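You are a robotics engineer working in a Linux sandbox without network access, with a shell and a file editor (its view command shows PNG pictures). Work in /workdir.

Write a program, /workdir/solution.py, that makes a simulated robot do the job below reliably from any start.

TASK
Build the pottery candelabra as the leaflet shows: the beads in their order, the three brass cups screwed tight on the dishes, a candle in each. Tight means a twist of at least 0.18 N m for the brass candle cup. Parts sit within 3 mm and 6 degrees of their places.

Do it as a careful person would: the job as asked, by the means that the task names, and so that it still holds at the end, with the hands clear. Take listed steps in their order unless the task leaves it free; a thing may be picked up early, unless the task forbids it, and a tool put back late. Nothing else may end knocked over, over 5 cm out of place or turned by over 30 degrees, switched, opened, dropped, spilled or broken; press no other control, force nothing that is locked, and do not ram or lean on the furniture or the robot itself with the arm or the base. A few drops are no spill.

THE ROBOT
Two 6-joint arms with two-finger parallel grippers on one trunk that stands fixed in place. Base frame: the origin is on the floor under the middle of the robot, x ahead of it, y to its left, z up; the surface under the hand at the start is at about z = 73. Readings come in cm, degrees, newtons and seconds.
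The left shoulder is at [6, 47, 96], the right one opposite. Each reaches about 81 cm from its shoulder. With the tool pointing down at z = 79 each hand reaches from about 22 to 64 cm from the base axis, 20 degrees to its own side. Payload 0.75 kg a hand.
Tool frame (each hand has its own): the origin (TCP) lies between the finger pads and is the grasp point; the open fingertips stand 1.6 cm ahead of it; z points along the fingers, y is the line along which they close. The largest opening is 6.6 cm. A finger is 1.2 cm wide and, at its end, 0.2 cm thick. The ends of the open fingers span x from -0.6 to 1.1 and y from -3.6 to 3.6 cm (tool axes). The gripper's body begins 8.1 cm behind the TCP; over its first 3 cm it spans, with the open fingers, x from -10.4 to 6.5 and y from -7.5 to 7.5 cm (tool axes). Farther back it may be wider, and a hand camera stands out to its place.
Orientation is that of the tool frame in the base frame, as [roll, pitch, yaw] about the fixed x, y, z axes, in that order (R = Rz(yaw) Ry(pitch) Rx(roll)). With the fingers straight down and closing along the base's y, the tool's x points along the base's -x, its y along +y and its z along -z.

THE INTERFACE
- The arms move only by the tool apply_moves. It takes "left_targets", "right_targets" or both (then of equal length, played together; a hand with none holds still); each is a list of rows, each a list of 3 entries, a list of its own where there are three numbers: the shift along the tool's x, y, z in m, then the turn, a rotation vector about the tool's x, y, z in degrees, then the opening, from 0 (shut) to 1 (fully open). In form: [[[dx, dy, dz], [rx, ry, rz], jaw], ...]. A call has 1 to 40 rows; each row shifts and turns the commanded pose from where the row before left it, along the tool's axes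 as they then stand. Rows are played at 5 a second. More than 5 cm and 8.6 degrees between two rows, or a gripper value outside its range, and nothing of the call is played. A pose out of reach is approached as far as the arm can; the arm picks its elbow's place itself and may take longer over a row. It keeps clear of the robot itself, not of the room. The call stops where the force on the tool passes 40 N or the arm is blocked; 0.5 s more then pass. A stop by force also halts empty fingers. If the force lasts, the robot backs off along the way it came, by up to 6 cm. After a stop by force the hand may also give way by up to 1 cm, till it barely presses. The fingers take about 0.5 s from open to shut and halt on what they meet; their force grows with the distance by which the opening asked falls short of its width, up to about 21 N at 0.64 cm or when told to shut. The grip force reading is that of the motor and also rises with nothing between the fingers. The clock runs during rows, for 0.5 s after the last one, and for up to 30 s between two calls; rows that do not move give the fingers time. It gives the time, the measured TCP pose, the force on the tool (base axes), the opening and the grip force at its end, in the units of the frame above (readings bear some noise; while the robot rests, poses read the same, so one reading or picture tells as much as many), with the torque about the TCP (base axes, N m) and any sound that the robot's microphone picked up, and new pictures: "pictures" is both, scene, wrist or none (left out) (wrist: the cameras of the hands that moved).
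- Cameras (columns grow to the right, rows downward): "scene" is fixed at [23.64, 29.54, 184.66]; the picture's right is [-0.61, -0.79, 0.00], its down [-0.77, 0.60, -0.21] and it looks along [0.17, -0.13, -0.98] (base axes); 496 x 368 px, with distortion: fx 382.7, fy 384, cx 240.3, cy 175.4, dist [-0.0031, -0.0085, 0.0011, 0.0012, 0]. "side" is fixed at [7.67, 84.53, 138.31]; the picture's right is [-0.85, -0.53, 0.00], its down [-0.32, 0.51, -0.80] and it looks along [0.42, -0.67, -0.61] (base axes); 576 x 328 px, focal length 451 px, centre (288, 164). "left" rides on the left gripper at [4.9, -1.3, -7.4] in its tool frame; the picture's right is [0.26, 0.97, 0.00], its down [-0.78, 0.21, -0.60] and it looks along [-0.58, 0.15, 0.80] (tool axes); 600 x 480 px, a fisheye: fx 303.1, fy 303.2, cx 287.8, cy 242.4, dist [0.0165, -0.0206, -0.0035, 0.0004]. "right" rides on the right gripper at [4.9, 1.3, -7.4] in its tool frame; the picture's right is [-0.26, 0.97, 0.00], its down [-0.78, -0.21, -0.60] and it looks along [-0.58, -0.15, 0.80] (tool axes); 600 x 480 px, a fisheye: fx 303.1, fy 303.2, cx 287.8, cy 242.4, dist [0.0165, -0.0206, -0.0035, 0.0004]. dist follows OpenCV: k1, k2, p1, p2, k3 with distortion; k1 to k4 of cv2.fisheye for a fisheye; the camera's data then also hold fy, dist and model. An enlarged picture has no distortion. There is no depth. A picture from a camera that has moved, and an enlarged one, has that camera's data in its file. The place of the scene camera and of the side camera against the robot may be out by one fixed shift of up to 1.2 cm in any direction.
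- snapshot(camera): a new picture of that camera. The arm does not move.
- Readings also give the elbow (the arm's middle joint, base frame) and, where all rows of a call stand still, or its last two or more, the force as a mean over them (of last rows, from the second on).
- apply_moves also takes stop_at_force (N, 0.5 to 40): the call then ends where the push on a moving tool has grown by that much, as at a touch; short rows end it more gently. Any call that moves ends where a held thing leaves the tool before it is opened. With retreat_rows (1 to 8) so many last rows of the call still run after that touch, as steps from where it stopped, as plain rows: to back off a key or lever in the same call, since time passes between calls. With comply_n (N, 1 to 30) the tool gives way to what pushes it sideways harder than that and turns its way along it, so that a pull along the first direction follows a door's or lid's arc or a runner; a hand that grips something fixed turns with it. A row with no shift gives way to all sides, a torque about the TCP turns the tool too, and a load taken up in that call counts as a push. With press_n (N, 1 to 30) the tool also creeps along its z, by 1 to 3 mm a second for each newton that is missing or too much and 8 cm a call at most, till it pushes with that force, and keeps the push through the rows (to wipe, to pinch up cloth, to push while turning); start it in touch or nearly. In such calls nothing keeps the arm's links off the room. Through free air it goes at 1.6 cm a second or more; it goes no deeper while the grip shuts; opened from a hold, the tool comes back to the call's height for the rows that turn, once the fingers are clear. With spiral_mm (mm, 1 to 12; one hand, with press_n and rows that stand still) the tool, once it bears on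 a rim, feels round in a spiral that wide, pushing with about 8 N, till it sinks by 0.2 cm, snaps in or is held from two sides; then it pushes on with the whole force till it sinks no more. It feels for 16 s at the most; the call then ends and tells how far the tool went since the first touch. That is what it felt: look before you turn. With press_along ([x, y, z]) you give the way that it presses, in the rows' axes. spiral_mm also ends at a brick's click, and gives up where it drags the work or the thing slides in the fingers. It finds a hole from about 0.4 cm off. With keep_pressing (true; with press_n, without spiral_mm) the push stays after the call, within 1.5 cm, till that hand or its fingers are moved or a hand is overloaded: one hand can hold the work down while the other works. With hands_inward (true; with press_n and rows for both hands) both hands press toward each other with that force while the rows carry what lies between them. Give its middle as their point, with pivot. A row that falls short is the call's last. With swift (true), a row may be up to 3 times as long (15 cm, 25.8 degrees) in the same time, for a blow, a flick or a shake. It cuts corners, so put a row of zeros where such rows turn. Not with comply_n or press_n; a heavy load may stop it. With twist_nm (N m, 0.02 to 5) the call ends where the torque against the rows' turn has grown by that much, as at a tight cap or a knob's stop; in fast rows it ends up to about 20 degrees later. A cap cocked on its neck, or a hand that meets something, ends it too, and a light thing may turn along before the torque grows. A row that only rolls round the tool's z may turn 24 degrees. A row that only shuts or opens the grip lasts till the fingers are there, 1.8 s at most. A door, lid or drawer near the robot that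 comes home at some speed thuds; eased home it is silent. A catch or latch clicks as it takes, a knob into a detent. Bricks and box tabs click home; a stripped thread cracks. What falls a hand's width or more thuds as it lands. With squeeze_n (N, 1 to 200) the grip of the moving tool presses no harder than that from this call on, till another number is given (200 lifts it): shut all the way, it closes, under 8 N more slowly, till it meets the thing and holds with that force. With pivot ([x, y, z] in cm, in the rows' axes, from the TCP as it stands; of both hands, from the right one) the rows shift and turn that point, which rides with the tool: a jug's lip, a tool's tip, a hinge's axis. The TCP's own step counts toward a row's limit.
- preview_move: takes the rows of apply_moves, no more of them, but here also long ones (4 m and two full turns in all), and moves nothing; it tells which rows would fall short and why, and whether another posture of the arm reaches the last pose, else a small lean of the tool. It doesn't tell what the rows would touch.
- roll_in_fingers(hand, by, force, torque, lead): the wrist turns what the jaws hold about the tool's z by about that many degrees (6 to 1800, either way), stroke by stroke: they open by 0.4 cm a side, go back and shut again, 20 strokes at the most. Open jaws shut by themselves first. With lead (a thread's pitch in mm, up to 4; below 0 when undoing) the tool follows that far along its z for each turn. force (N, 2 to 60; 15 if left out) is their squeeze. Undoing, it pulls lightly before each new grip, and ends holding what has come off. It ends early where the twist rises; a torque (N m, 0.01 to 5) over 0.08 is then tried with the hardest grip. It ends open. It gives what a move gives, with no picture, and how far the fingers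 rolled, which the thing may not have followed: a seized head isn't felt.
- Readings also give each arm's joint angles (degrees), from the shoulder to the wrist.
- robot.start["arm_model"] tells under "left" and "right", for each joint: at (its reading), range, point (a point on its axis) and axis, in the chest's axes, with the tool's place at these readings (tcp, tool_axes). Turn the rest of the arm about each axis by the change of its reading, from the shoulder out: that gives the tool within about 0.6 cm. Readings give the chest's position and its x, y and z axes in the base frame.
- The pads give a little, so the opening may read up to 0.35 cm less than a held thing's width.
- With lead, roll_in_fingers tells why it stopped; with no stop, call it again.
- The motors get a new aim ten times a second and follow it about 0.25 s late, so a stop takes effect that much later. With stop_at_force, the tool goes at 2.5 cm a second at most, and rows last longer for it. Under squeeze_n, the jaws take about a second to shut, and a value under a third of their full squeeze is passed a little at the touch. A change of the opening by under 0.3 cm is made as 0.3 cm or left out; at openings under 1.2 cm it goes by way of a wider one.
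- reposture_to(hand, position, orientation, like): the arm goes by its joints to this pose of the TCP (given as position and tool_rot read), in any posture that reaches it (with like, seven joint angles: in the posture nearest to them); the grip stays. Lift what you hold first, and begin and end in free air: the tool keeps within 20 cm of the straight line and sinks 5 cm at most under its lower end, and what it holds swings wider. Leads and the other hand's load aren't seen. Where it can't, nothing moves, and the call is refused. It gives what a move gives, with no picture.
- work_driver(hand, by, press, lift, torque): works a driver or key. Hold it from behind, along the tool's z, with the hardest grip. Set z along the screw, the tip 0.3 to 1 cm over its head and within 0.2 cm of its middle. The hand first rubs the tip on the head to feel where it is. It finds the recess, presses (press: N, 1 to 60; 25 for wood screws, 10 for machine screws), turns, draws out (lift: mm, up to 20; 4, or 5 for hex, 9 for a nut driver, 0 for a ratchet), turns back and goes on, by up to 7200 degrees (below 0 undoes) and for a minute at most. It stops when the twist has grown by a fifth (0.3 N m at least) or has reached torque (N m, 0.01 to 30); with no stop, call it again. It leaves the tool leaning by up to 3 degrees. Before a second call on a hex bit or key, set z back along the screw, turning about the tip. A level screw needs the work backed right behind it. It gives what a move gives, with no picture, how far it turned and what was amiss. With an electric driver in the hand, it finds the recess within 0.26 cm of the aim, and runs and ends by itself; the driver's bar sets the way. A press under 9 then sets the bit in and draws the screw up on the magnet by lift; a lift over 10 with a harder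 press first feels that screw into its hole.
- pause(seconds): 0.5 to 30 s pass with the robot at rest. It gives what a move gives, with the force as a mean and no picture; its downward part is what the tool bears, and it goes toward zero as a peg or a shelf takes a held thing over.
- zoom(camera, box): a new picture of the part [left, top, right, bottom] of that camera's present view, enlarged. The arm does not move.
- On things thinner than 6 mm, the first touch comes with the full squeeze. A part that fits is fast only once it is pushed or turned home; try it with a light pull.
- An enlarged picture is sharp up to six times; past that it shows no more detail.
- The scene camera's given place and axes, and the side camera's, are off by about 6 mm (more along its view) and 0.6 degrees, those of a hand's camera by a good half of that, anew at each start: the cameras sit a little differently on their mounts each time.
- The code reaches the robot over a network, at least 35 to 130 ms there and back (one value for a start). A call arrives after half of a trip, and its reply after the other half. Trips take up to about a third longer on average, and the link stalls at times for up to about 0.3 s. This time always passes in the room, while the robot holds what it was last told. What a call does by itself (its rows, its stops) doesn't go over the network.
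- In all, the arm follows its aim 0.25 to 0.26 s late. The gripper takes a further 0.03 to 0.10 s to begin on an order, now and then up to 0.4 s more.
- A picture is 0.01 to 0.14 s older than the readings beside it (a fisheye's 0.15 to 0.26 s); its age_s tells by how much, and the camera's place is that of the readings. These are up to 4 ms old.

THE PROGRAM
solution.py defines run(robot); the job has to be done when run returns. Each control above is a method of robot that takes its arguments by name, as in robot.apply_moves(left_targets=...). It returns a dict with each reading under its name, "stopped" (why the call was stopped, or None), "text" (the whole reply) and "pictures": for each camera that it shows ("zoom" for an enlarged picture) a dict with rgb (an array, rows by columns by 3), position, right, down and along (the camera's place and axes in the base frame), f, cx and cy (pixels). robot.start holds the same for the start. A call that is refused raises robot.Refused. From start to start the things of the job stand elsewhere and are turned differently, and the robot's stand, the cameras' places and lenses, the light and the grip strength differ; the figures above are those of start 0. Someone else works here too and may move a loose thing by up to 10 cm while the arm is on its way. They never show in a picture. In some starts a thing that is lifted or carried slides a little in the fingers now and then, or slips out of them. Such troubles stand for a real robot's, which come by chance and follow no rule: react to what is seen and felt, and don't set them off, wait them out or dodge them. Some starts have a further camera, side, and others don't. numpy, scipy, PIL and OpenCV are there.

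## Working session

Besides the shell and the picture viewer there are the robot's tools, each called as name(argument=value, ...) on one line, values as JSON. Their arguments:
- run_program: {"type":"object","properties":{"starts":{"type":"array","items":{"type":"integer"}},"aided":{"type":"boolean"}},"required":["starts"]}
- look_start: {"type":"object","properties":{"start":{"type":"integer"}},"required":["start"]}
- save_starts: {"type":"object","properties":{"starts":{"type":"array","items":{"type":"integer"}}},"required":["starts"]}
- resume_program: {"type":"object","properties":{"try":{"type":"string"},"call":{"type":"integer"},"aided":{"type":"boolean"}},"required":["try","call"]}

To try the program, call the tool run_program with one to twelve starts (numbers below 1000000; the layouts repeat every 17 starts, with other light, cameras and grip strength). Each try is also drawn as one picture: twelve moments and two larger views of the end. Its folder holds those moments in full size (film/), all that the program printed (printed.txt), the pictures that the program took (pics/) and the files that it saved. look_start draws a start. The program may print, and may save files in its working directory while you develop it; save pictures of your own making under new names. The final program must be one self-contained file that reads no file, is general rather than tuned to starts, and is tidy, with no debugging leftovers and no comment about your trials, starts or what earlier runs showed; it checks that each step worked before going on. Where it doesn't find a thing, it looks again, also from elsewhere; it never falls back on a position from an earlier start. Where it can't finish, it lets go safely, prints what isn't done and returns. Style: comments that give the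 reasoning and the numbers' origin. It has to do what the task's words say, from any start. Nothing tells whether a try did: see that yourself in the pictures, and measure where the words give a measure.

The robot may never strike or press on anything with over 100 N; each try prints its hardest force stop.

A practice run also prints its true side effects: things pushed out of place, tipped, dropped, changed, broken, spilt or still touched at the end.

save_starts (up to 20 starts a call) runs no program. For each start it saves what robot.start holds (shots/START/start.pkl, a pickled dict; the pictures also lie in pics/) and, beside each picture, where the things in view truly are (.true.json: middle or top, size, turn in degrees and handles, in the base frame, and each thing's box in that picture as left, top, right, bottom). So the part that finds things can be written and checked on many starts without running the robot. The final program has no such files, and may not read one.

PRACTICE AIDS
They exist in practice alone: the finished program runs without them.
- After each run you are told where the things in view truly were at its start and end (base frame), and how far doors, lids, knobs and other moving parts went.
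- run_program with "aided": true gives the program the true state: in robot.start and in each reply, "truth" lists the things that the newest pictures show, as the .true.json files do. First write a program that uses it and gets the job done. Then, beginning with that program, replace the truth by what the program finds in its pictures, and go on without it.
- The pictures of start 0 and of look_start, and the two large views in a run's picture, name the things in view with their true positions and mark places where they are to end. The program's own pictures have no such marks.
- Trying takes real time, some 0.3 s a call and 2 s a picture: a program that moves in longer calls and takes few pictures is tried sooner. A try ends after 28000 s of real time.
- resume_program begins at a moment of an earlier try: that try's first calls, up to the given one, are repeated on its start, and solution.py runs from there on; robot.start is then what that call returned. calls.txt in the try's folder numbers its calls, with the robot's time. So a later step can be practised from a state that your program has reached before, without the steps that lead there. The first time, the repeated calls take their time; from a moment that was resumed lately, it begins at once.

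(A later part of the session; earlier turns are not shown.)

run_program(starts=[265,264,306,307,308,309,310,311,312,313,314,320])

```text
start 265: the program ran to its end; ended at 1122 s after 615 calls; force stops 0; side effects: none; picture: runs/029_start265/film.png
truly, at the start (base frame, cm): candelabra base middle [43.2, -10.2, 80.3], turned 84.0 degrees; diamond bead middle [39.2, 11.4, 75.1], turned -48.0 degrees; ball bead middle [53.2, -46.2, 75.5], turned -134.0 degrees; disc bead middle [68.6, 30.9, 74.3], turned -119.0 degrees; drip dish middle [47.7, -29.7, 74.5], turned -22.0 degrees; beeswax candle middle [63.7, 7.9, 77.3], turned 2.0 degrees; ball bead middle [39.5, 18.9, 75.5], turned 10.0 degrees; disc bead middle [66.5, -23.7, 74.6], turned -136.0 degrees; barrel bead middle [35.5, 28.0, 74.7], turned 89.0 degrees; drip dish middle [38.8, -52.5, 73.9], turned -89.0 degrees; beeswax candle middle [56.1, -22.7, 77.3], turned 43.0 degrees; diamond bead middle [34.4, -40.0, 74.2], turned 152.0 degrees; ball bead middle [65.1, -13.5, 75.5], turned 111.0 degrees; disc bead middle [55.5, -55.8, 73.7], turned -59.0 degrees; drip dish middle [51.5, 19.2, 74.5], turned 40.0 degrees; beeswax candle middle [59.8, 21.9, 77.3], turned -159.0 degrees
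truly, at the end (base frame, cm): candelabra base middle [27.1, -2.9, 79.4], turned 72.0 degrees; diamond bead middle [30.3, 6.7, 76.2], turned -50.0 degrees; ball bead middle [24.0, -12.4, 79.0], turned 14.0 degrees; disc bead middle [30.3, 6.6, 81.3], turned -142.0 degrees; drip dish middle [30.3, 6.6, 82.6], turned 23.0 degrees; beeswax candle middle [23.9, -12.4, 87.1], turned -39.0 degrees; ball bead middle [30.3, 6.6, 79.0], turned -8.0 degrees; disc bead middle [27.1, -2.9, 78.9], turned -102.0 degrees; barrel bead middle [27.1, -2.9, 82.1], turned -114.0 degrees; drip dish middle [27.0, -2.9, 85.2], turned -52.0 degrees; beeswax candle middle [27.1, -2.9, 89.7], turned 81.0 degrees; diamond bead middle [24.0, -12.3, 76.2], turned 11.0 degrees; ball bead middle [27.1, -2.8, 76.6], turned -124.0 degrees; disc bead middle [23.9, -12.4, 81.3], turned -67.0 degrees; drip dish middle [23.9, -12.4, 82.6], turned -42.0 degrees; beeswax candle middle [30.3, 6.6, 87.1], turned 166.0 degrees
Trouble while trying to put a ball on rod 1: the ball is no longer where it was.
The cup on rod 1 has taken a twist of 0.26 N m.
Trouble while trying to put a cup on rod 3: the dish does not show under the cup.
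The cup on rod 3 has taken a twist of 0.28 N m.
The cup on rod 2 has taken a twist of 0.26 N m.
The candelabra is built.

start 264: the program ran to its end; ended at 1179 s after 778 calls; force stops 0; side effects: none; picture: runs/029_start264/film.png
truly, at the start (base frame, cm): candelabra base middle [34.5, 5.7, 79.9], turned -100.0 degrees; diamond bead middle [43.2, 28.1, 75.1], turned -88.0 degrees; ball bead middle [39.6, -20.2, 75.5], turned -87.0 degrees; disc bead middle [60.1, 45.6, 74.4], turned 112.0 degrees; drip dish middle [49.6, -28.6, 74.5], turned -1.0 degrees; beeswax candle middle [63.2, 15.0, 77.3], turned -134.0 degrees; ball bead middle [35.5, 30.5, 74.6], turned 39.0 degrees; disc bead middle [58.1, 4.5, 74.6], turned -94.0 degrees; barrel bead middle [46.0, 36.3, 76.4], turned 90.0 degrees; drip dish middle [58.5, -39.9, 73.6], turned 73.0 degrees; beeswax candle middle [58.7, 18.0, 77.3], turned 63.0 degrees; diamond bead middle [41.8, -13.8, 75.1], turned -33.0 degrees; ball bead middle [52.9, 17.7, 75.5], turned 67.0 degrees; disc bead middle [37.8, -28.5, 74.3], turned -112.0 degrees; drip dish middle [70.1, 40.0, 74.5], turned -168.0 degrees; beeswax candle middle [53.1, 41.0, 77.3], turned -136.0 degrees
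truly, at the end (base frame, cm): candelabra base middle [30.3, 2.7, 79.4], turned -102.0 degrees; diamond bead middle [32.3, 12.6, 76.2], turned -113.0 degrees; ball bead middle [30.3, 2.7, 76.6], turned -82.0 degrees; disc bead middle [32.3, 12.6, 81.3], turned 131.0 degrees; drip dish middle [30.3, 2.8, 85.2], turned -167.0 degrees; beeswax candle middle [32.3, 12.5, 87.1], turned -155.0 degrees; ball bead middle [28.2, -7.0, 79.0], turned -7.0 degrees; disc bead middle [30.3, 2.6, 78.9], turned 135.0 degrees; barrel bead middle [30.2, 2.7, 82.1], turned 45.0 degrees; drip dish middle [28.3, -7.0, 82.6], turned 126.0 degrees; beeswax candle middle [28.3, -7.1, 87.1], turned 25.0 degrees; diamond bead middle [28.3, -7.2, 76.2], turned -6.0 degrees; ball bead middle [32.3, 12.5, 79.0], turned 47.0 degrees; disc bead middle [28.2, -7.0, 81.3], turned -53.0 degrees; drip dish middle [32.2, 12.6, 82.6], turned 147.0 degrees; beeswax candle middle [30.2, 2.8, 89.7], turned 171.0 degrees
The cup on rod 1 has taken a twist of 0.21 N m.
The cup on rod 3 has taken a twist of 0.25 N m.
The cup on rod 2 has taken a twist of 0.22 N m.
The candelabra is built.

start 306: the program ran to its end; ended at 1067 s after 598 calls; force stops 0; side effects: none; picture: runs/029_start306/film.png
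truly, at the start (base frame, cm): candelabra base middle [36.3, 5.6, 80.0], turned 51.0 degrees; diamond bead middle [47.7, 29.6, 75.1], turned 99.0 degrees; ball bead middle [32.9, -24.7, 74.6], turned -77.0 degrees; disc bead middle [50.6, 41.4, 74.6], turned -59.0 degrees; drip dish middle [50.5, -17.6, 74.5], turned 66.0 degrees; beeswax candle middle [58.6, 22.0, 77.3], turned 146.0 degrees; ball bead middle [32.8, 42.4, 74.6], turned -167.0 degrees; disc bead middle [59.6, -8.9, 74.6], turned 114.0 degrees; barrel bead middle [47.5, 49.1, 76.4], turned 17.0 degrees; drip dish middle [60.5, -23.5, 74.5], turned -90.0 degrees; beeswax candle middle [59.4, 13.3, 77.3], turned -156.0 degrees; diamond bead middle [58.1, -35.2, 74.2], turned 105.0 degrees; ball bead middle [68.5, 19.8, 75.5], turned -30.0 degrees; disc bead middle [24.0, -13.4, 73.7], turned -58.0 degrees; drip dish middle [68.5, 48.9, 74.5], turned -1.0 degrees; beeswax candle middle [59.8, 32.5, 77.3], turned 62.0 degrees
truly, at the end (base frame, cm): candelabra base middle [33.5, 2.5, 80.0], turned 47.0 degrees; diamond bead middle [26.9, -4.8, 76.3], turned 23.0 degrees; ball bead middle [33.6, 2.5, 77.1], turned -105.0 degrees; disc bead middle [26.6, -5.0, 81.4], turned -121.0 degrees; drip dish middle [33.4, 2.3, 85.7], turned -143.0 degrees; beeswax candle middle [33.2, 2.2, 90.2], turned 113.0 degrees; ball bead middle [26.8, -4.9, 79.1], turned 13.0 degrees; disc bead middle [33.5, 2.5, 79.4], turned 139.0 degrees; barrel bead middle [33.4, 2.4, 82.6], turned -25.0 degrees; drip dish middle [40.1, 9.8, 83.5], turned -44.0 degrees; beeswax candle middle [26.5, -5.1, 87.2], turned 169.0 degrees; diamond bead middle [40.4, 9.8, 77.1], turned -169.0 degrees; ball bead middle [40.3, 9.8, 79.9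], turned -74.0 degrees; disc bead middle [40.2, 9.7, 82.2], turned -111.0 degrees; drip dish middle [26.6, -5.0, 82.7], turned -73.0 degrees; beeswax candle middle [40.1, 9.6, 88.0], turned 29.0 degrees
The cup on rod 1 has taken a twist of 0.27 N m.
The cup on rod 3 has taken a twist of 0.28 N m.
The cup on rod 2 has taken a twist of 0.26 N m.
The candelabra is built.

start 307: the program ran to its end; ended at 981 s after 540 calls; force stops 0; side effects: none; picture: runs/029_start307/film.png
truly, at the start (base frame, cm): candelabra base middle [49.8, 1.6, 80.3], turned -96.0 degrees; diamond bead middle [45.4, 21.0, 75.1], turned -81.0 degrees; ball bead middle [44.2, -19.1, 75.5], turned 93.0 degrees; disc bead middle [52.6, 31.8, 74.6], turned 33.0 degrees; drip dish middle [28.0, -18.5, 73.6], turned 168.0 degrees; beeswax candle middle [62.5, 3.6, 77.3], turned -63.0 degrees; ball bead middle [43.2, 51.3, 74.6], turned -49.0 degrees; disc bead middle [67.7, -13.6, 74.6], turned -148.0 degrees; barrel bead middle [46.0, 27.3, 76.4], turned -177.0 degrees; drip dish middle [53.3, -29.3, 74.5], turned -137.0 degrees; beeswax candle middle [59.9, -3.3, 77.3], turned 151.0 degrees; diamond bead middle [57.3, -41.0, 74.6], turned -62.0 degrees; ball bead middle [63.3, 8.5, 75.5], turned -10.0 degrees; disc bead middle [61.6, -30.7, 74.6], turned 81.0 degrees; drip dish middle [70.9, 26.8, 74.5], turned -100.0 degrees; beeswax candle middle [68.7, 34.4, 77.3], turned -96.0 degrees
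truly, at the end (base frame, cm): candelabra base middle [31.7, 0.9, 79.4], turned -95.0 degrees; diamond bead middle [32.5, 10.9, 76.2], turned -40.0 degrees; ball bead middle [31.0, -9.1, 79.0], turned 113.0 degrees; disc bead middle [30.9, -9.0, 81.3], turned -45.0 degrees; drip dish middle [31.6, 0.9, 85.2], turned -139.0 degrees; beeswax candle middle [30.9, -9.1, 87.1], turned -82.0 degrees; ball bead middle [32.5, 10.9, 79.0], turned -141.0 degrees; disc bead middle [31.8, 0.9, 78.9], turned -23.0 degrees; barrel bead middle [31.7, 0.8, 82.1], turned 159.0 degrees; drip dish middle [31.0, -9.1, 82.6], turned -91.0 degrees; beeswax candle middle [32.5, 10.9, 87.1], turned 177.0 degrees; diamond bead middle [30.9, -9.0, 76.2], turned -84.0 degrees; ball bead middle [31.7, 0.8, 76.6], turned -107.0 degrees; disc bead middle [32.5, 10.9, 81.3], turned 121.0 degrees; drip dish middle [32.4, 10.8, 82.6], turned 83.0 degrees; beeswax candle middle [31.7, 0.9, 89.7], turned -141.0 degrees
The cup on rod 1 has taken a twist of 0.27 N m.
The cup on rod 3 has taken a twist of 0.33 N m.
The cup on rod 2 has taken a twist of 0.30 N m.
The candelabra is built.

start 308: the program ran to its end; ended at 1039 s after 568 calls; force stops 0; side effects: none; picture: runs/029_start308/film.png
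truly, at the start (base frame, cm): candelabra base middle [48.0, 0.0, 80.3], turned -90.0 degrees; diamond bead middle [35.0, 4.8, 74.2], turned -111.0 degrees; ball bead middle [60.4, -45.9, 74.6], turned 93.0 degrees; disc bead middle [50.4, 36.8, 74.6], turned -139.0 degrees; drip dish middle [52.2, -31.0, 74.5], turned -7.0 degrees; beeswax candle middle [68.5, 9.2, 77.3], turned 20.0 degrees; ball bead middle [28.7, 29.8, 74.6], turned 81.0 degrees; disc bead middle [58.4, -3.2, 74.6], turned 95.0 degrees; barrel bead middle [33.2, 43.8, 75.5], turned -70.0 degrees; drip dish middle [62.0, -29.2, 74.5], turned -141.0 degrees; beeswax candle middle [55.2, -17.2, 77.3], turned 10.0 degrees; diamond bead middle [47.9, -21.6, 75.1], turned 85.0 degrees; ball bead middle [62.0, 8.3, 75.5], turned -133.0 degrees; disc bead middle [25.7, -35.8, 73.7], turned 57.0 degrees; drip dish middle [72.9, 27.3, 74.3], turned -53.0 degrees; beeswax candle middle [61.1, 28.1, 77.3], turned 131.0 degrees
truly, at the end (base frame, cm): candelabra base middle [31.5, 1.2, 79.4], turned -98.0 degrees; diamond bead middle [30.0, -8.7, 76.2], turned -84.0 degrees; ball bead middle [30.1, -8.6, 79.0], turned 159.0 degrees; disc bead middle [32.9, 11.1, 81.3], turned -178.0 degrees; drip dish middle [30.1, -8.8, 82.6], turned 42.0 degrees; beeswax candle middle [33.0, 11.1, 87.1], turned 97.0 degrees; ball bead middle [33.0, 11.0, 79.0], turned 35.0 degrees; disc bead middle [31.5, 1.2, 78.9], turned 78.0 degrees; barrel bead middle [31.5, 1.2, 82.1], turned 135.0 degrees; drip dish middle [33.0, 11.0, 82.6], turned -105.0 degrees; beeswax candle middle [31.5, 1.2, 89.7], turned 40.0 degrees; diamond bead middle [33.0, 11.0, 76.2], turned 118.0 degrees; ball bead middle [31.6, 1.2, 76.6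], turned -90.0 degrees; disc bead middle [30.1, -8.7, 81.3], turned -24.0 degrees; drip dish middle [31.5, 1.2, 85.2], turned 164.0 degrees; beeswax candle middle [30.0, -8.7, 87.1], turned 81.0 degrees
The cup on rod 1 has taken a twist of 0.25 N m.
The cup on rod 3 has taken a twist of 0.27 N m.
The cup on rod 2 has taken a twist of 0.26 N m.
The candelabra is built.

start 309: the program ran to its end; ended at 1110 s after 597 calls; force stops 0; side effects: none; picture: runs/029_start309/film.png
truly, at the start (base frame, cm): candelabra base middle [44.1, 2.2, 80.2], turned -5.0 degrees; diamond bead middle [35.8, 20.3, 74.4], turned 14.0 degrees; ball bead middle [29.2, -43.4, 74.6], turned -120.0 degrees; disc bead middle [67.2, 28.8, 74.6], turned -9.0 degrees; drip dish middle [51.1, -25.2, 74.5], turned -27.0 degrees; beeswax candle middle [59.9, 15.4, 77.3], turned 71.0 degrees; ball bead middle [42.4, 46.2, 74.6], turned 167.0 degrees; disc bead middle [59.7, -14.7, 74.6], turned 120.0 degrees; barrel bead middle [44.7, 33.1, 76.4], turned -179.0 degrees; drip dish middle [60.3, -44.6, 73.6], turned -26.0 degrees; beeswax candle middle [57.8, -8.4, 77.3], turned 160.0 degrees; diamond bead middle [28.2, -17.5, 74.2], turned -144.0 degrees; ball bead middle [65.3, 11.2, 75.5], turned 2.0 degrees; disc bead middle [44.5, -43.6, 73.7], turned -86.0 degrees; drip dish middle [69.1, 36.9, 74.5], turned 71.0 degrees; beeswax candle middle [64.4, 22.9, 77.3], turned -142.0 degrees
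truly, at the end (base frame, cm): candelabra base middle [35.9, 11.0, 80.1], turned -8.0 degrees; diamond bead middle [45.9, 9.7, 77.3], turned -27.0 degrees; ball bead middle [25.9, 12.4, 79.1], turned 79.0 degrees; disc bead middle [35.8, 11.1, 79.5], turned -24.0 degrees; drip dish middle [45.5, 9.7, 83.8], turned -70.0 degrees; beeswax candle middle [35.3, 11.0, 90.3], turned 51.0 degrees; ball bead middle [36.0, 11.0, 77.2], turned 156.0 degrees; disc bead middle [25.9, 12.5, 81.4], turned 144.0 degrees; barrel bead middle [35.7, 11.0, 82.7], turned 148.0 degrees; drip dish middle [35.5, 11.1, 85.8], turned 43.0 degrees; beeswax candle middle [25.6, 12.4, 87.2], turned -165.0 degrees; diamond bead middle [26.1, 12.4, 76.3], turned -165.0 degrees; ball bead middle [45.7, 9.7, 80.1], turned -109.0 degrees; disc bead middle [45.6, 9.7, 82.4], turned 73.0 degrees; drip dish middle [25.7, 12.4, 82.7], turned 53.0 degrees; beeswax candle middle [45.4, 9.7, 88.2], turned -163.0 degrees
The cup on rod 1 has taken a twist of 0.26 N m.
The cup on rod 3 has taken a twist of 0.26 N m.
The cup on rod 2 has taken a twist of 0.27 N m.
The candelabra is built.

start 310: the program ran to its end; ended at 1213 s after 668 calls; force stops 0; side effects: none; picture: runs/029_start310/film.png
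truly, at the start (base frame, cm): candelabra base middle [49.6, 2.6, 80.3], turned 177.0 degrees; diamond bead middle [33.8, 28.1, 74.2], turned -150.0 degrees; ball bead middle [46.6, -23.2, 75.5], turned 70.0 degrees; disc bead middle [52.0, 37.0, 74.6], turned -90.0 degrees; drip dish middle [30.5, -11.8, 73.6], turned -88.0 degrees; beeswax candle middle [59.9, 22.4, 77.3], turned -17.0 degrees; ball bead middle [45.9, 46.8, 75.5], turned 135.0 degrees; disc bead middle [51.5, 18.5, 74.6], turned -82.0 degrees; barrel bead middle [32.5, 41.3, 75.5], turned 167.0 degrees; drip dish middle [55.5, -34.5, 73.6], turned -178.0 degrees; beeswax candle middle [68.5, -10.7, 77.3], turned 109.0 degrees; diamond bead middle [53.7, -16.6, 75.1], turned -25.0 degrees; ball bead middle [67.4, 20.5, 75.5], turned 98.0 degrees; disc bead middle [46.3, -36.2, 73.7], turned -35.0 degrees; drip dish middle [67.0, 32.1, 74.5], turned -45.0 degrees; beeswax candle middle [70.2, 43.3, 77.3], turned -122.0 degrees
truly, at the end (base frame, cm): candelabra base middle [35.2, 12.4, 80.0], turned 172.0 degrees; diamond bead middle [45.2, 11.0, 77.2], turned 178.0 degrees; ball bead middle [35.3, 12.5, 77.1], turned 8.0 degrees; disc bead middle [35.2, 12.5, 79.4], turned -129.0 degrees; drip dish middle [25.1, 13.9, 82.7], turned -83.0 degrees; beeswax candle middle [34.8, 12.5, 90.2], turned -38.0 degrees; ball bead middle [45.2, 11.0, 80.0], turned 81.0 degrees; disc bead middle [45.0, 11.0, 82.3], turned -49.0 degrees; barrel bead middle [35.1, 12.5, 82.6], turned 61.0 degrees; drip dish middle [34.9, 12.4, 85.8], turned -82.0 degrees; beeswax candle middle [44.8, 11.0, 88.1], turned 135.0 degrees; diamond bead middle [25.4, 13.9, 76.3], turned 115.0 degrees; ball bead middle [25.3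, 13.8, 79.1], turned 2.0 degrees; disc bead middle [25.2, 13.8, 81.4], turned 133.0 degrees; drip dish middle [45.0, 10.9, 83.6], turned -76.0 degrees; beeswax candle middle [25.0, 13.9, 87.2], turned 172.0 degrees
Trouble while trying to put a disc on rod 3: stopped in row 6 (right hand): the held thing left the tool.
Trouble while trying to put a barrel on rod 2: stopped in row 6 (left hand): the held thing left the tool.
The cup on rod 1 has taken a twist of 0.27 N m.
The cup on rod 3 has taken a twist of 0.24 N m.
The cup on rod 2 has taken a twist of 0.27 N m.
The candelabra is built.

start 311: the program ran to its end; ended at 1143 s after 604 calls; force stops 0; side effects: none; picture: runs/029_start311/film.png
truly, at the start (base frame, cm): candelabra base middle [41.5, 14.3, 80.1], turned -63.0 degrees; diamond bead middle [43.0, 33.5, 74.7], turned 39.0 degrees; ball bead middle [49.2, -15.1, 75.5], turned -17.0 degrees; disc bead middle [76.2, 42.2, 74.6], turned -65.0 degrees; drip dish middle [65.3, -11.4, 74.5], turned -57.0 degrees; beeswax candle middle [71.0, 15.0, 77.3], turned 56.0 degrees; ball bead middle [31.3, 52.1, 74.6], turned -26.0 degrees; disc bead middle [66.8, 7.6, 74.6], turned 43.0 degrees; barrel bead middle [40.4, 44.7, 74.7], turned 90.0 degrees; drip dish middle [38.0, -6.5, 73.6], turned 167.0 degrees; beeswax candle middle [58.8, 22.4, 77.3], turned -109.0 degrees; diamond bead middle [57.1, -12.7, 75.1], turned 3.0 degrees; ball bead middle [69.0, 24.1, 75.5], turned 55.0 degrees; disc bead middle [58.7, -21.7, 74.6], turned -158.0 degrees; drip dish middle [61.3, 49.5, 74.5], turned 4.0 degrees; beeswax candle middle [55.4, 48.1, 77.3], turned -115.0 degrees
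truly, at the end (base frame, cm): candelabra base middle [33.4, 10.4, 79.4], turned -75.0 degrees; diamond bead middle [30.8, 20.0, 76.2], turned 71.0 degrees; ball bead middle [36.0, 0.7, 79.0], turned 4.0 degrees; disc bead middle [30.8, 20.0, 81.3], turned 161.0 degrees; drip dish middle [30.9, 19.9, 82.6], turned -29.0 degrees; beeswax candle middle [30.9, 20.1, 87.1], turned 125.0 degrees; ball bead middle [30.9, 20.0, 79.0], turned -154.0 degrees; disc bead middle [33.5, 10.4, 78.9], turned -88.0 degrees; barrel bead middle [33.5, 10.3, 82.1], turned -133.0 degrees; drip dish middle [33.4, 10.4, 85.2], turned 149.0 degrees; beeswax candle middle [36.0, 0.7, 87.1], turned -139.0 degrees; diamond bead middle [36.0, 0.7, 76.2], turned 26.0 degrees; ball bead middle [33.5, 10.3, 76.6], turned -49.0 degrees; disc bead middle [35.9, 0.7, 81.3], turned -124.0 degrees; drip dish middle [36.0, 0.7, 82.6], turned 79.0 degrees; beeswax candle middle [33.4, 10.4, 89.7], turned -170.0 degrees
Trouble while trying to put a disc on rod 3: the disc is no longer where it was.
The cup on rod 1 has taken a twist of 0.25 N m.
The cup on rod 3 has taken a twist of 0.26 N m.
The cup on rod 2 has taken a twist of 0.25 N m.
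The candelabra is built.

start 312: the program ran to its end; ended at 1134 s after 630 calls; force stops 0; side effects: none; picture: runs/029_start312/film.png
truly, at the start (base frame, cm): candelabra base middle [48.0, 10.0, 80.3], turned -90.0 degrees; diamond bead middle [37.8, 14.7, 74.6], turned -64.0 degrees; ball bead middle [28.9, -7.5, 74.6], turned -29.0 degrees; disc bead middle [50.8, 39.6, 74.6], turned -2.0 degrees; drip dish middle [49.4, -14.1, 74.5], turned -67.0 degrees; beeswax candle middle [55.5, 19.1, 77.3], turned -119.0 degrees; ball bead middle [30.6, 35.0, 74.6], turned -105.0 degrees; disc bead middle [61.4, 11.1, 74.6], turned 110.0 degrees; barrel bead middle [39.3, 45.6, 76.4], turned 92.0 degrees; drip dish middle [60.6, -26.6, 74.5], turned 83.0 degrees; beeswax candle middle [69.8, 13.0, 77.3], turned -110.0 degrees; diamond bead middle [32.0, -22.6, 74.2], turned -180.0 degrees; ball bead middle [62.4, 20.2, 75.5], turned -46.0 degrees; disc bead middle [57.9, -36.4, 73.7], turned 134.0 degrees; drip dish middle [65.6, 47.6, 74.5], turned -48.0 degrees; beeswax candle middle [58.9, 36.9, 77.3], turned 73.0 degrees
truly, at the end (base frame, cm): candelabra base middle [29.3, 10.8, 79.4], turned -90.0 degrees; diamond bead middle [29.4, 20.8, 76.2], turned -119.0 degrees; ball bead middle [29.3, 10.8, 76.6], turned -30.0 degrees; disc bead middle [29.4, 20.8, 81.3], turned -72.0 degrees; drip dish middle [29.2, 0.7, 82.6], turned -35.0 degrees; beeswax candle middle [29.3, 10.8, 89.7], turned -147.0 degrees; ball bead middle [29.3, 20.8, 79.0], turned -177.0 degrees; disc bead middle [29.3, 10.7, 78.9], turned -75.0 degrees; barrel bead middle [29.2, 10.7, 82.1], turned 17.0 degrees; drip dish middle [29.3, 10.7, 85.2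], turned 131.0 degrees; beeswax candle middle [29.4, 20.7, 87.1], turned 139.0 degrees; diamond bead middle [29.2, 0.7, 76.2], turned 121.0 degrees; ball bead middle [29.2, 0.8, 79.0], turned -95.0 degrees; disc bead middle [29.2, 0.8, 81.3], turned 176.0 degrees; drip dish middle [29.4, 20.8, 82.6], turned -98.0 degrees; beeswax candle middle [29.2, 0.7, 87.1], turned 18.0 degrees
The cup on rod 1 has taken a twist of 0.29 N m.
The cup on rod 3 has taken a twist of 0.27 N m.
The cup on rod 2 has taken a twist of 0.27 N m.
The candelabra is built.

start 313: the program ran to its end; ended at 1114 s after 575 calls; force stops 0; side effects: none; picture: runs/029_start313/film.png
truly, at the start (base frame, cm): candelabra base middle [48.0, -10.0, 80.3], turned -90.0 degrees; diamond bead middle [38.0, -8.1, 74.7], turned 46.0 degrees; ball bead middle [34.2, -42.3, 74.6], turned 134.0 degrees; disc bead middle [52.0, 17.0, 74.6], turned -90.0 degrees; drip dish middle [45.0, -33.2, 74.5], turned -57.0 degrees; beeswax candle middle [69.1, 7.1, 77.3], turned 153.0 degrees; ball bead middle [32.3, 18.6, 74.6], turned -134.0 degrees; disc bead middle [56.5, 1.1, 74.6], turned 176.0 degrees; barrel bead middle [42.8, 20.3, 76.4], turned -103.0 degrees; drip dish middle [60.5, -43.5, 74.5], turned -90.0 degrees; beeswax candle middle [57.7, -16.5, 77.3], turned -174.0 degrees; diamond bead middle [48.2, -56.5, 74.2], turned 155.0 degrees; ball bead middle [64.5, -12.1, 75.5], turned -91.0 degrees; disc bead middle [40.3, -57.2, 73.7], turned 124.0 degrees; drip dish middle [59.4, 19.5, 74.5], turned 92.0 degrees; beeswax candle middle [50.1, 26.4, 77.3], turned 93.0 degrees
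truly, at the end (base frame, cm): candelabra base middle [32.3, -2.4, 79.4], turned -87.0 degrees; diamond bead middle [32.7, -12.4, 76.2], turned 87.0 degrees; ball bead middle [32.2, -2.3, 76.6], turned 45.0 degrees; disc bead middle [32.8, -12.4, 81.3], turned -161.0 degrees; drip dish middle [32.3, -2.4, 85.2], turned -34.0 degrees; beeswax candle middle [31.8, 7.6, 87.1], turned 33.0 degrees; ball bead middle [31.8, 7.6, 79.0], turned -163.0 degrees; disc bead middle [32.4, -2.4, 78.9], turned 112.0 degrees; barrel bead middle [32.3, -2.4, 82.1], turned -128.0 degrees; drip dish middle [32.8, -12.3, 82.6], turned -8.0 degrees; beeswax candle middle [32.3, -2.4, 89.7], turned -146.0 degrees; diamond bead middle [31.8, 7.6, 76.2], turned -103.0 degrees; ball bead middle [32.7, -12.4, 79.0], turned 30.0 degrees; disc bead middle [31.8, 7.6, 81.3], turned -134.0 degrees; drip dish middle [31.7, 7.6, 82.6], turned 103.0 degrees; beeswax candle middle [32.7, -12.3, 87.1], turned 35.0 degrees
The cup on rod 1 has taken a twist of 0.27 N m.
The cup on rod 3 has taken a twist of 0.28 N m.
The cup on rod 2 has taken a twist of 0.31 N m.
The candelabra is built.

start 314: the program ran to its end; ended at 1409 s after 719 calls; force stops 0; side effects: none; picture: runs/029_start314/film.png
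truly, at the start (base frame, cm): candelabra base middle [42.9, 6.9, 80.1], turned 166.0 degrees; diamond bead middle [44.2, 20.5, 75.1], turned -121.0 degrees; ball bead middle [42.4, -36.1, 74.6], turned 179.0 degrees; disc bead middle [56.7, 35.5, 74.6], turned -97.0 degrees; drip dish middle [57.5, -23.5, 74.5], turned -90.0 degrees; beeswax candle middle [64.8, -7.0, 77.3], turned 34.0 degrees; ball bead middle [38.2, 36.5, 74.6], turned 170.0 degrees; disc bead middle [63.2, 13.1, 74.6], turned 101.0 degrees; barrel bead middle [47.6, 43.7, 76.4], turned -27.0 degrees; drip dish middle [57.4, -33.5, 74.5], turned 125.0 degrees; beeswax candle middle [62.4, -0.9, 77.3], turned -112.0 degrees; diamond bead middle [39.4, -25.7, 74.2], turned 102.0 degrees; ball bead middle [72.2, 25.6, 75.5], turned -111.0 degrees; disc bead middle [53.8, -14.3, 74.6], turned 129.0 degrees; drip dish middle [67.8, 43.5, 74.5], turned 23.0 degrees; beeswax candle middle [76.7, 36.9, 77.3], turned -151.0 degrees
truly, at the end (base frame, cm): candelabra base middle [33.0, 12.8, 79.9], turned 168.0 degrees; diamond bead middle [42.8, 10.7, 77.1], turned -140.0 degrees; ball bead middle [23.2, 14.8, 79.1], turned 141.0 degrees; disc bead middle [42.6, 10.7, 82.1], turned -116.0 degrees; drip dish middle [23.0, 14.8, 82.7], turned 30.0 degrees; beeswax candle middle [23.0, 14.8, 87.2], turned 74.0 degrees; ball bead middle [42.8, 10.7, 79.9], turned 124.0 degrees; disc bead middle [32.9, 12.8, 79.4], turned -10.0 degrees; barrel bead middle [32.8, 12.8, 82.6], turned -73.0 degrees; drip dish middle [32.7, 12.7, 85.7], turned -165.0 degrees; beeswax candle middle [32.6, 12.8, 90.1], turned -85.0 degrees; diamond bead middle [23.3, 14.9, 76.3], turned -65.0 degrees; ball bead middle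 [33.0, 12.8, 77.1], turned -23.0 degrees; disc bead middle [23.1, 14.9, 81.4], turned -161.0 degrees; drip dish middle [42.5, 10.7, 83.5], turned 17.0 degrees; beeswax candle middle [42.5, 10.7, 87.9], turned 93.0 degrees
Trouble while trying to put a ball on rod 3: the base is not where it was expected.
Trouble while trying to put a ball on rod 3: the base is not where it was expected.
Trouble while trying to put a ball on rod 3: the base is not where it was expected.
Trouble while trying to put a ball on rod 3: the ball is no longer where it was.
Trouble while trying to put a ball on rod 3: the base is not where it was expected.
The cup on rod 1 has taken a twist of 0.26 N m.
The cup on rod 3 has taken a twist of 0.27 N m.
The cup on rod 2 has taken a twist of 0.27 N m.
The candelabra is built.

start 320: the program ran to its end; ended at 1156 s after 618 calls; force stops 0; side effects: none; picture: runs/029_start320/film.png
truly, at the start (base frame, cm): candelabra base middle [41.1, 14.6, 80.2], turned 0.0 degrees; diamond bead middle [29.6, 1.8, 74.2], turned 121.0 degrees; ball bead middle [30.8, -12.4, 74.6], turned -93.0 degrees; disc bead middle [64.8, 48.8, 74.6], turned -131.0 degrees; drip dish middle [50.1, -30.7, 74.3], turned -156.0 degrees; beeswax candle middle [66.4, 2.5, 77.3], turned -103.0 degrees; ball bead middle [32.7, 39.3, 74.6], turned -10.0 degrees; disc bead middle [58.9, 2.6, 74.6], turned -78.0 degrees; barrel bead middle [44.3, 41.5, 76.4], turned 112.0 degrees; drip dish middle [61.5, -23.9, 74.5], turned 124.0 degrees; beeswax candle middle [54.2, -11.5, 77.3], turned -98.0 degrees; diamond bead middle [59.6, -13.1, 75.1], turned 11.0 degrees; ball bead middle [65.0, 11.9, 75.5], turned -23.0 degrees; disc bead middle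 [40.6, -22.7, 74.6], turned -78.0 degrees; drip dish middle [54.8, 46.7, 74.5], turned -31.0 degrees; beeswax candle middle [67.3, 36.6, 77.3], turned -11.0 degrees
truly, at the end (base frame, cm): candelabra base middle [34.3, 10.9, 80.0], turned 0.0 degrees; diamond bead middle [24.4, 10.9, 76.3], turned 61.0 degrees; ball bead middle [24.3, 10.8, 79.1], turned -180.0 degrees; disc bead middle [24.2, 10.9, 81.4], turned 114.0 degrees; drip dish middle [34.0, 10.9, 85.7], turned -1.0 degrees; beeswax candle middle [24.1, 10.9, 87.2], turned -19.0 degrees; ball bead middle [44.3, 10.9, 79.9], turned -118.0 degrees; disc bead middle [34.3, 11.0, 79.4], turned 20.0 degrees; barrel bead middle [34.2, 10.9, 82.6], turned 87.0 degrees; drip dish middle [44.1, 10.9, 83.6], turned 150.0 degrees; beeswax candle middle [33.9, 10.9, 90.2], turned -162.0 degrees; diamond bead middle [44.4, 11.0, 77.1], turned 44.0 degrees; ball bead middle [34.4, 10.9, 77.1], turned 78.0 degrees; disc bead middle [44.2, 11.0, 82.2], turned 52.0 degrees; drip dish middle [24.2, 11.0, 82.7], turned -68.0 degrees; beeswax candle middle [44.0, 11.0, 88.0], turned -44.0 degrees
The cup on rod 1 has taken a twist of 0.26 N m.
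The cup on rod 3 has taken a twist of 0.27 N m.
The cup on rod 2 has taken a twist of 0.26 N m.
The candelabra is built.
```

```bash
cd /workdir; grep -v "  follow\|    thread" runs/029_start314/debug.txt | awk '/===== put a ball on rod 3/{p=1} /===== put a disc on rod 2/{p=0} p' | cut -c1-210 | head -120
```

```text
[130 262s] ===== put a ball on rod 3
[130 262s] grasp right ball [ 43.66 -37.03  74.58] cost 15.2 lean 60 [ 39.57  50.09  97.64 -53.93  76.74 150.11]
[133 272s] locate ball 0.81 len 20 [ 42.45 -37.27  75.21] [-1.21 -0.23  0.63] axis [ 0.02 -0.01  1.  ] [2.36 2.3  2.12 2.09 2.07 2.06]
[133 272s] grasp right ball [ 42.45 -37.27  75.21] cost 7.5 lean 64 [ 41.05  50.1   99.24 -54.44  79.51 151.34]
[134 279s] near 0.77 [0.06 0.11 0.1 ]
[136 280s] settle 0.07
[138 282s] settle 0.07
[139 283s] at grasp [ 0.1  -0.07  0.01]
[140 284s] gap 3.59 33.3
[141 286s] in hand ball 0.70 [0.33 0.02 0.89] [-0.07  0.02 -0.02] turn [ 0.27 -2.47 -0.47] gap 3.59
[141 286s] mount cost 12.0 lean 62 [  60.89   53.6    75.83   87.36   42.33 -121.03]
[143 296s] in hand ball 0.84 [0.4  0.   0.78] [ 0.07  0.   -0.11] turn [-0.81 -0.18  1.52] gap 3.59
[143 296s] sight right score 0.95 len 10 doubt 0.21 [ 0.12  0.07  0.07  0.09 -0.07 -0.18]
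[143 296s] TROUBLE the base is not where it was expected
[144 297s] set down right ball [ 48.  -30.   75.5] [-0. -0.  1.] cost 4.8
[145 302s] in hand ball 0.85 [ 0.36 -0.02  0.85] [-0.03 -0.02  0.07] turn [ 0.08  0.39 -0.17] gap 3.59
[160 313s] base in map 0.64 171
[160 313s] survey [34.7  13.91 74.98] ['dish 59 -34 0.86', 'dish 59 -24 0.85', 'barrel 49 44 0.83', 'disc 58 35 0.81', 'dish 69 43 0.81', 'ball 50 -30 0.80', 'disc 64 13 0.78', 'cup 63 -45 0.77', 'cup 68 30 0.7
[160 313s] grasp right ball [ 49.54 -30.45  75.47] cost 10.1 lean 64 [  -2.57   48.58  103.3    82.62   64.2  -148.66]
[161 328s] sight right score 0.76 len 210 doubt 1.52 [ 0.15  0.11 -0.    0.07  0.09 -0.23]
[161 328s] grasp right ball [ 49.54 -30.45  75.47] cost 7.0 lean 60 [  -1.78   49.67   95.67   69.89   67.12 -141.93]
[162 334s] locate ball 0.78 len 20 [ 48.3  -29.98  76.11] [-1.24  0.47  0.65] axis [-0.01  0.    1.  ] [2.28 2.   1.97 1.97 1.96 1.91]
[162 334s] grasp right ball [ 48.3  -29.98  75.51] cost 7.3 lean 64 [  -1.46   53.91   88.61   63.81   76.83 -143.32]
[163 341s] near 0.71 [-0.01  0.15  0.09]
[166 343s] settle 0.09
[170 346s] settle 0.17
[171 347s] at grasp [0.14 0.22 0.09]
[172 349s] gap 3.59 32.8
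[173 351s] in hand ball 0.75 [ 0.4  -0.02  0.85] [-0.04 -0.02 -0.14] turn [ 0.09 -0.54 -0.19] gap 3.59
[173 351s] mount cost 6.0 lean 63 [  60.52   54.5    74.67   87.91   43.85 -120.89]
[174 356s] in hand ball 0.87 [ 0.46 -0.02  0.69] [ 0.06 -0.02 -0.16] turn [-0.33  0.18  0.64] gap 3.59
[174 356s] sight right score 0.94 len 10 doubt 0.26 [-0.06  0.03  0.01  0.04 -0.02  0.1 ]
[174 356s] TROUBLE the base is not where it was expected
[175 357s] set down right ball [ 48.  -24.   75.5] [-0. -0.  1.] cost 5.0
[176 366s] in hand ball 0.74 [ 0.43 -0.02  0.77] [-0.03 -0.02  0.08] turn [ 0.14 -1.5  -0.26] gap 3.59
[191 378s] base in map 0.64 171
[191 378s] survey [34.7  13.91 74.98] ['dish 59 -34 0.86', 'dish 59 -24 0.85', 'barrel 49 44 0.83', 'dish 69 43 0.81', 'disc 58 35 0.81', 'ball 49 -24 0.80', 'disc 64 13 0.77', 'cup 67 30 0.74', 'disc 55 -15 0.
[191 378s] grasp right ball [ 48.95 -23.56  75.51] cost 9.9 lean 62 [ 50.14  57.1   79.19 -62.44  77.42 136.07]
[192 393s] sight right score 0.76 len 209 doubt 1.52 [-0.07 -0.1  -0.08 -0.13  0.11  0.11]
[192 393s] grasp right ball [ 48.95 -23.56  75.51] cost 9.8 lean 60 [ 49.88  48.63  98.23 -79.23  60.6  141.67]
[193 399s] locate ball 0.81 len 20 [ 48.23 -23.97  76.09] [-0.73 -0.41  0.59] axis [ 0.01 -0.02  1.  ] [2.38 2.33 2.08 2.06 2.05 2.03]
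[193 399s] grasp right ball [ 48.23 -23.97  75.53] cost 8.3 lean 64 [ 50.62  56.32  81.59 -62.94  77.41 137.94]
[194 406s] near 0.75 [0.   0.1  0.16]
[195 406s] settle 0.07
[196 407s] settle 0.02
[197 408s] at grasp [ 0.    0.   -0.07]
[198 410s] gap 3.59 33.3
[199 412s] in hand ball 0.71 [ 0.32 -0.03  0.71] [ 0.02 -0.03 -0.12] turn [-0.11 -1.43  0.23] gap 3.59
[199 412s] mount cost 12.0 lean 62 [  60.86   54.19   75.21   87.72   42.69 -121.  ]
[200 420s] in hand ball 0.81 [ 0.34 -0.02  0.71] [ 0.02 -0.02 -0.  ] turn [-0.31 -0.71  0.6 ] gap 3.59
[200 420s] sight right score 0.94 len 12 doubt 0.26 [ 0.02  0.06  0.07  0.12 -0.06  0.  ]
[200 420s] TROUBLE the base is not where it was expected
[201 422s] set down right ball [ 48.  -27.   75.5] [-0.  0.  1.] cost 4.8
[202 429s] in hand ball 0.74 [ 0.33 -0.02  0.75] [-0.01 -0.02  0.04] turn [-0.25  0.    0.45] gap 3.59
[217 441s] base in map 0.64 171
[217 441s] survey [34.7  13.91 74.98] ['dish 59 -34 0.86', 'dish 59 -24 0.85', 'barrel 49 44 0.83', 'dish 69 43 0.81', 'disc 58 35 0.81', 'ball 49 -27 0.79', 'disc 64 13 0.77', 'cup 68 30 0.75L', 'disc 55 -15 0
[217 441s] grasp right ball [ 49.27 -26.51  75.5 ] cost 9.5 lean 62 [ 47.8   51.92  91.89 -70.78  69.1  140.85]
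[218 453s] sight right score 0.75 len 209 doubt 1.52 [ 0.04 -0.02  0.02 -0.07 -0.04 -0.09]
[218 453s] grasp right ball [ 49.27 -26.51  75.5 ] cost 10.2 lean 60 [ 46.06  44.89 108.5  -92.24  54.88 148.89]
[219 460s] locate ball 0.57 len 14 [ 54.02 -24.09  76.8 ] [4.75 2.42 1.3 ] axis [ 0.23 -0.01  0.97] [1.43 1.41 1.16 1.11 1.11 1.1 ]
[219 460s] grasp right ball [ 54.02 -24.09  75.71] cost 8.0 lean 70 [ 43.49  49.06  94.06 -83.71  52.91 129.51]
[220 466s] near 0.21 [ 0.05 -0.    0.02]
[220 466s] TROUBLE the ball is no longer where it was
[231 471s] base in map 0.64 171
[231 471s] survey [34.7  13.91 74.98] ['dish 59 -34 0.86', 'dish 59 -24 0.85', 'barrel 49 44 0.83', 'disc 58 35 0.81', 'dish 69 43 0.81', 'ball 52 -20 0.79', 'disc 64 13 0.77', 'cup 67 30 0.74', 'cup 67 -18 0.7
[231 471s] grasp right ball [ 52.21 -19.85  75.49] cost 13.3 lean 64 [  44.42   46.86  108.29 -122.85   47.96  156.87]
[232 484s] sight right score 0.76 len 208 doubt 1.52 [ 0.01  0.08  0.02  0.19 -0.04 -0.03]
[232 484s] grasp right ball [ 52.21 -19.85  75.49] cost 12.1 lean 60 [  20.98   43.6   112.36  138.69   40.2  -161.91]
[233 490s] locate ball 0.79 len 20 [ 51.28 -19.84  76.04] [-0.93  0.02  0.55] axis [0.   0.01 1.  ] [2.34 2.32 2.14 2.07 2.04 1.96]
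[233 490s] grasp right ball [ 51.28 -19.84  75.51] cost 10.3 lean 62 [  47.93   47.47  103.7  -104.46   50.12  147.34]
[234 502s] locate ball 0.76 len 20 [ 51.53 -20.22  76.08] [ 0.25 -0.38  0.57] axis [ 0.   -0.01  1.  ] [2.17 2.   1.91 1.89 1.87 1.86]
[234 502s] grasp right ball [ 51.53 -20.22  75.51] cost 11.2 lean 62 [ 49.18  49.83  96.73 -90.51  54.8  141.8 ]
[235 509s] near 0.54 [-0.09  0.03 -0.02]
[236 510s] settle 0.04
[237 510s] settle 0.07
[238 511s] at grasp [ 0.03 -0.02 -0.03]
[239 513s] gap 3.63 32.9
[240 514s] in hand ball 0.80 [ 0.17 -0.02  0.87] [-0.16 -0.02 -0.  ] turn [-0.26 -1.26  0.47] gap 3.63
[240 514s] mount cost 7.0 lean 60 [  60.91   53.81   74.88   84.85   41.98 -118.38]
[241 522s] in hand ball 0.82 [ 0.23 -0.    0.82] [ 0.07 -0.   -0.04] turn [-0.01  0.11  0.01] gap 3.63
[241 522s] sight right score 0.93 len 13 doubt 0.26 [-0.07  0.03  0.04  0.04  0.01  0.07]
[241 522s] TROUBLE the base is not where it was expected
[242 524s] set down right ball [ 48.  -30.   75.5] [ 0. -0.  1.] cost 4.6
[243 529s] in hand ball 0.73 [ 0.13 -0.02  1.01] [-0.1  -0.02  0.19] turn [ 0.46 -2.24 -0.8 ] gap 3.63
[258 539s] base in map 0.64 171
[258 539s] survey [34.7  13.91 74.98] ['dish 59 -34 0.86', 'dish 59 -24 0.85', 'barrel 49 44 0.83', 'ball 49 -30 0.81', 'dish 69 43 0.81', 'disc 57 35 0.81', 'disc 64 13 0.78', 'cup 67 30 0.75', 'disc 55 -15 0.
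[258 539s] grasp right ball [ 49.37 -30.4   75.47] cost 12.0 lean 60 [  -0.51   43.85  111.72   93.05   55.32 -151.51]
[259 555s] sight right score 0.76 len 209 doubt 1.52 [-0.03 -0.01 -0.02 -0.11  0.13  0.11]
[259 555s] grasp right ball [ 49.37 -30.4   75.47] cost 9.9 lean 64 [  -2.05   55.19   85.81   63.68   77.68 -141.12]
[260 562s] locate ball 0.76 len 20 [ 48.15 -29.9   76.13] [-1.22  0.5   0.66] axis [-0.04 -0.01  1.  ] [2.17 1.94 1.94 1.92 1.88 1.88]
[260 562s] grasp right ball [ 48.15 -29.9   75.54] cost 10.9 lean 60 [  -1.06   45.6   107.3    82.43   60.66 -151.14]
[261 568s] near 0.75 [ 0.08  0.11 -0.01]
[262 569s] settle 0.05
[263 570s] settle 0.10
[264 571s] at grasp [0.02 0.06 0.1 ]
[265 572s] gap 3.59 32.2
[266 574s] in hand ball 0.69 [ 0.22 -0.02  0.9 ] [-0.1  -0.02 -0.1 ] turn [ 0.15 -1.56 -0.25] gap 3.59
[266 574s] mount cost 14.5 lean 58 [  61.27   53.33   73.92   79.79   41.21 -113.13]
[267 580s] in hand ball 0.79 [ 0.34 -0.01  0.67] [ 0.12 -0.01 -0.23] turn [-0.86  1.9   1.39] gap 3.59
[267 580s] sight right score 0.94 len 21 doubt 0.26 [-0.03  0.03  0.05  0.03 -0.04  0.07]
[268 582s] in hand ball 0.80 [ 0.35 -0.01  0.66] [ 0.02 -0.01 -0.01] turn [-0.41  0.44  0.69] gap 3.59
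[268 582s] sight right score 0.90 len 21 doubt 0.19 [ 0.    0.02  0.07  0.06 -0.05  0.  ]
[268 582s] mount cost 1000.1 lean 60 [ 79.65  83.26  11.31 -31.91 140.09 143.58]
[268 582s] set down right ball [27.    0.   74.88] [0.14 0.31 0.94] cost 13.2
[269 585s] in hand ball 0.75 [ 0.31 -0.02  0.7 ] [-0.04 -0.02  0.04] turn [ 0.08  1.43 -0.25] gap 3.59
[273 591s] grasp left ball [27.09  0.29 75.28] cost 4.1 lean 10 [ 57.72  38.93  97.7   43.46  30.18 -61.06]
[276 599s] locate ball 0.83 len 22 [26.95 -0.68 74.75] [-0.14 -0.97 -0.53] axis [-0.03 -0.03  1.  ] [2.45 2.41 2.36 2.34 2.32 2.24]
[276 599s] grasp left ball [26.95 -0.68 74.65] cost 3.5 lean 20 [ 60.3   45.1   82.42  21.79  47.14 -80.16]
[277 605s] locate ball 0.85 len 22 [26.87 -0.6  74.77] [-0.08  0.08  0.12] axis [-0.04 -0.01  1.  ] [2.55 2.53 2.4  2.4  2.17 2.16]
[277 605s] grasp left ball [26.87 -0.6  74.64] cost 3.1 lean 10 [ 63.92  45.87  79.21   8.75  50.32 -67.84]
[278 611s] near 0.85 [-0.03  0.06  0.13]
[279 612s] settle 0.05
[280 613s] settle 0.08
[281 613s] at grasp [0.03 0.02 0.03]
[282 615s] gap 3.63 32.9
[283 617s] in hand ball 0.86 [0.35 0.01 0.92] [ 0.01  0.01 -0.01] turn [ 0.14  1.46 -0.02] gap 3.63
[283 617s] mount cost 2.5 lean 11 [ 66.87  18.8  120.4  -20.19  35.45  71.91]
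[284 622s] in hand ball 0.78 [0.3  0.02 1.  ] [-0.05  0.02  0.08] turn [ 0.62 -0.59 -0.12] gap 3.63
[284 622s] sight left score 0.77 len 150 doubt 0.25 [-0.07  0.01  0.02  0.04 -0.12  0.05]
[285 624s] in hand ball 0.79 [0.3  0.02 0.99] [ 0.    0.02 -0.01] turn [ 0.06 -0.15 -0.01] gap 3.63
```

```bash
cd /workdir && grep -h "stroke\|steps \[.\+\]\|=====.*cup" runs/029_start264/debug.txt | grep -v "steps \[\]" | cut -c1-200; grep -B12 -A22 "TROUBLE the dish" runs/029_start265/debug.txt | grep -v "  follow" | cut -c1-200
```

```text
[312 534s] ===== put a cup on rod 1
[344 600s] stroke 0.06 turned 281.1 [33.17 12.   85.36] [-2.0, 1.3, 1.4] 2.74
[355 618s] stroke 0.09 turned 277.7 [33.04 11.99 85.45] [-1.3, 0.8, 4.3] 2.74
[363 637s] stroke 0.10 turned 279.5 [33.05 12.03 85.23] [-1.0, -0.8, 1.2] 2.74
[373 655s] stroke -0.13 turned 245.8 [33.04 11.95 85.17] [-0.4, 0.2, -0.5] 2.74
[389 667s]   steps [0.22 0.23 0.19 0.17 0.2  0.19 0.23 0.24 0.2  0.2  0.21 0.18 0.21 0.17 0.22 0.27] reached 0.194
[411 688s]   steps [0.23 0.14 0.06 0.11 0.22 0.23 0.26 0.22 0.17 0.18 0.16 0.2  0.15 0.16 0.14 0.23] reached 0.207
[434 708s]   steps [ 0.19  0.17  0.07  0.18  0.11  0.22  0.21  0.14  0.13  0.15  0.05  0.05  0.17  0.01  0.13 -0.02] reached 0.160
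[460 730s]   steps [0.18 0.15 0.16 0.15 0.17 0.22 0.26 0.25 0.23 0.15 0.16 0.22 0.1  0.18 0.22 0.07] reached 0.214
[462 734s] ===== put a cup on rod 3
[484 778s] stroke 0.03 turned 279.3 [28.84 -7.3  85.28] [-0.7, -0.7, 2.8] 2.74
[492 796s] stroke 0.04 turned 278.7 [28.9  -7.57 85.51] [-0.3, -2.4, 3.3] 2.7
[502 815s] stroke 0.07 turned 279.1 [28.91 -7.51 85.3 ] [-0.7, -4.0, 7.8] 2.74
[510 832s] stroke -0.18 turned 248.6 [28.86 -7.42 85.11] [-1.1, 0.2, 1.5] 2.74
[526 844s]   steps [0.17 0.19 0.21 0.21 0.15 0.12 0.16 0.18 0.14 0.14 0.2  0.27 0.24 0.29 0.31 0.24] reached 0.251
[550 867s]   steps [0.14 0.1  0.17 0.13 0.18 0.28 0.29 0.2  0.22 0.14 0.2  0.23 0.2  0.08 0.06 0.02] reached 0.226
[552 872s] ===== put a cup on rod 2
[573 912s] stroke 0.07 turned 278.1 [30.97  2.35 88.09] [0.7, 1.0, 6.0] 2.74
[580 928s] stroke 0.05 turned 279.1 [31.    2.34 88.24] [-0.2, 2.6, 2.0] 2.7
[588 943s] stroke 0.03 turned 278.8 [31.    2.27 87.75] [-0.7, -3.4, 1.4] 2.74
[597 959s] stroke -0.18 turned 249.2 [31.07  2.28 87.67] [-0.8, -1.4, -1.4] 2.74
[613 971s]   steps [0.16 0.18 0.22 0.19 0.22 0.2  0.2  0.15 0.16 0.17 0.2  0.2  0.18 0.19 0.19 0.18] reached 0.179
[636 994s]   steps [0.16 0.14 0.19 0.2  0.18 0.18 0.19 0.1  0.19 0.15 0.14 0.17 0.17 0.24 0.26 0.2 ] reached 0.204
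[658 1012s]   steps [0.1  0.17 0.11 0.18 0.21 0.18 0.19 0.13 0.15 0.14 0.15 0.14 0.14 0.17 0.22 0.23] reached 0.177
[681 1032s]   steps [0.15 0.15 0.16 0.24 0.18 0.21 0.12 0.15 0.17 0.19 0.13 0.13 0.15 0.22 0.27 0.19] reached 0.196
[706 1053s]   steps [0.15 0.12 0.22 0.27 0.21 0.26 0.12 0.18 0.2  0.07 0.08 0.15 0.   0.12 0.15 0.06] reached 0.218
[397 740s] settle 0.08
[398 741s] at grasp [-0.    0.03  0.02]
[399 742s] gap 2.72 32.7
[400 744s] in hand cup 0.86 [0.06 0.   1.19] [0.01 0.   0.07] turn [-0.65  0.07  0.  ] gap 2.72
[400 744s] mount cost 2.8 lean 1 [59.21 31.01 85.91  0.1  62.42 -0.08]
[401 749s] in hand cup 0.87 [ 0.06 -0.    1.2 ] [-0.   -0.    0.01] turn [ 0.1  -0.08  0.  ] gap 2.72
[401 749s] sight left score 0.56 len 46 doubt 0.24 [-0.05  0.1  -0.02  0.18  0.19 -0.5 ]
[401 749s] top dish 0.41 len 29 [ 0.01 -0.02 -0.01] tilt 0.3
[401 749s] TROUBLE the dish does not show under the cup
[402 752s] set down left cup [42.   15.   75.38] [ 0. -0.  1.] cost 1.2
[403 756s] in hand cup 0.80 [ 0.05 -0.    1.2 ] [-0. -0.  0.] turn [ 0.18 -0.04 -0.  ] gap 2.72
[418 766s] base in map 0.80 72
[418 766s] survey [25.1  -3.3  74.83] ['candle 57 -23 0.87', 'candle 60 22 0.82', 'candle 64 8 0.79', 'cup 41 -43 0.79', 'cup 42 15 0.60']
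[419 774s] sight right score 0.72 len 230 doubt 1.51 [ 0.15  0.17 -0.04  0.56 -0.38  0.05]
[420 780s] sight right score 0.80 len 59 doubt 0.23 [-0.03  0.04 -0.03  0.06 -0.01  0.01]
[420 780s] top dish 0.66 len 50 [ 0.06 -0.04 -0.04] tilt 0.7
[420 780s] grasp left cup [41.72 14.88 75.44] cost 6.7 lean 0 [41.97 41.04 86.28 -0.   52.68 -9.99]
[423 788s] locate cup 0.91 len 33 [41.89 14.98 75.58] [0.17 0.1  0.15] axis [-0.02  0.01  1.  ] [2.91 2.91 1.97 1.93 1.65 1.59]
[423 788s] grasp left cup [41.89 14.98 75.4 ] cost 6.0 lean 0 [41.82 40.44 87.58 -0.23 50.68 -9.77]
```

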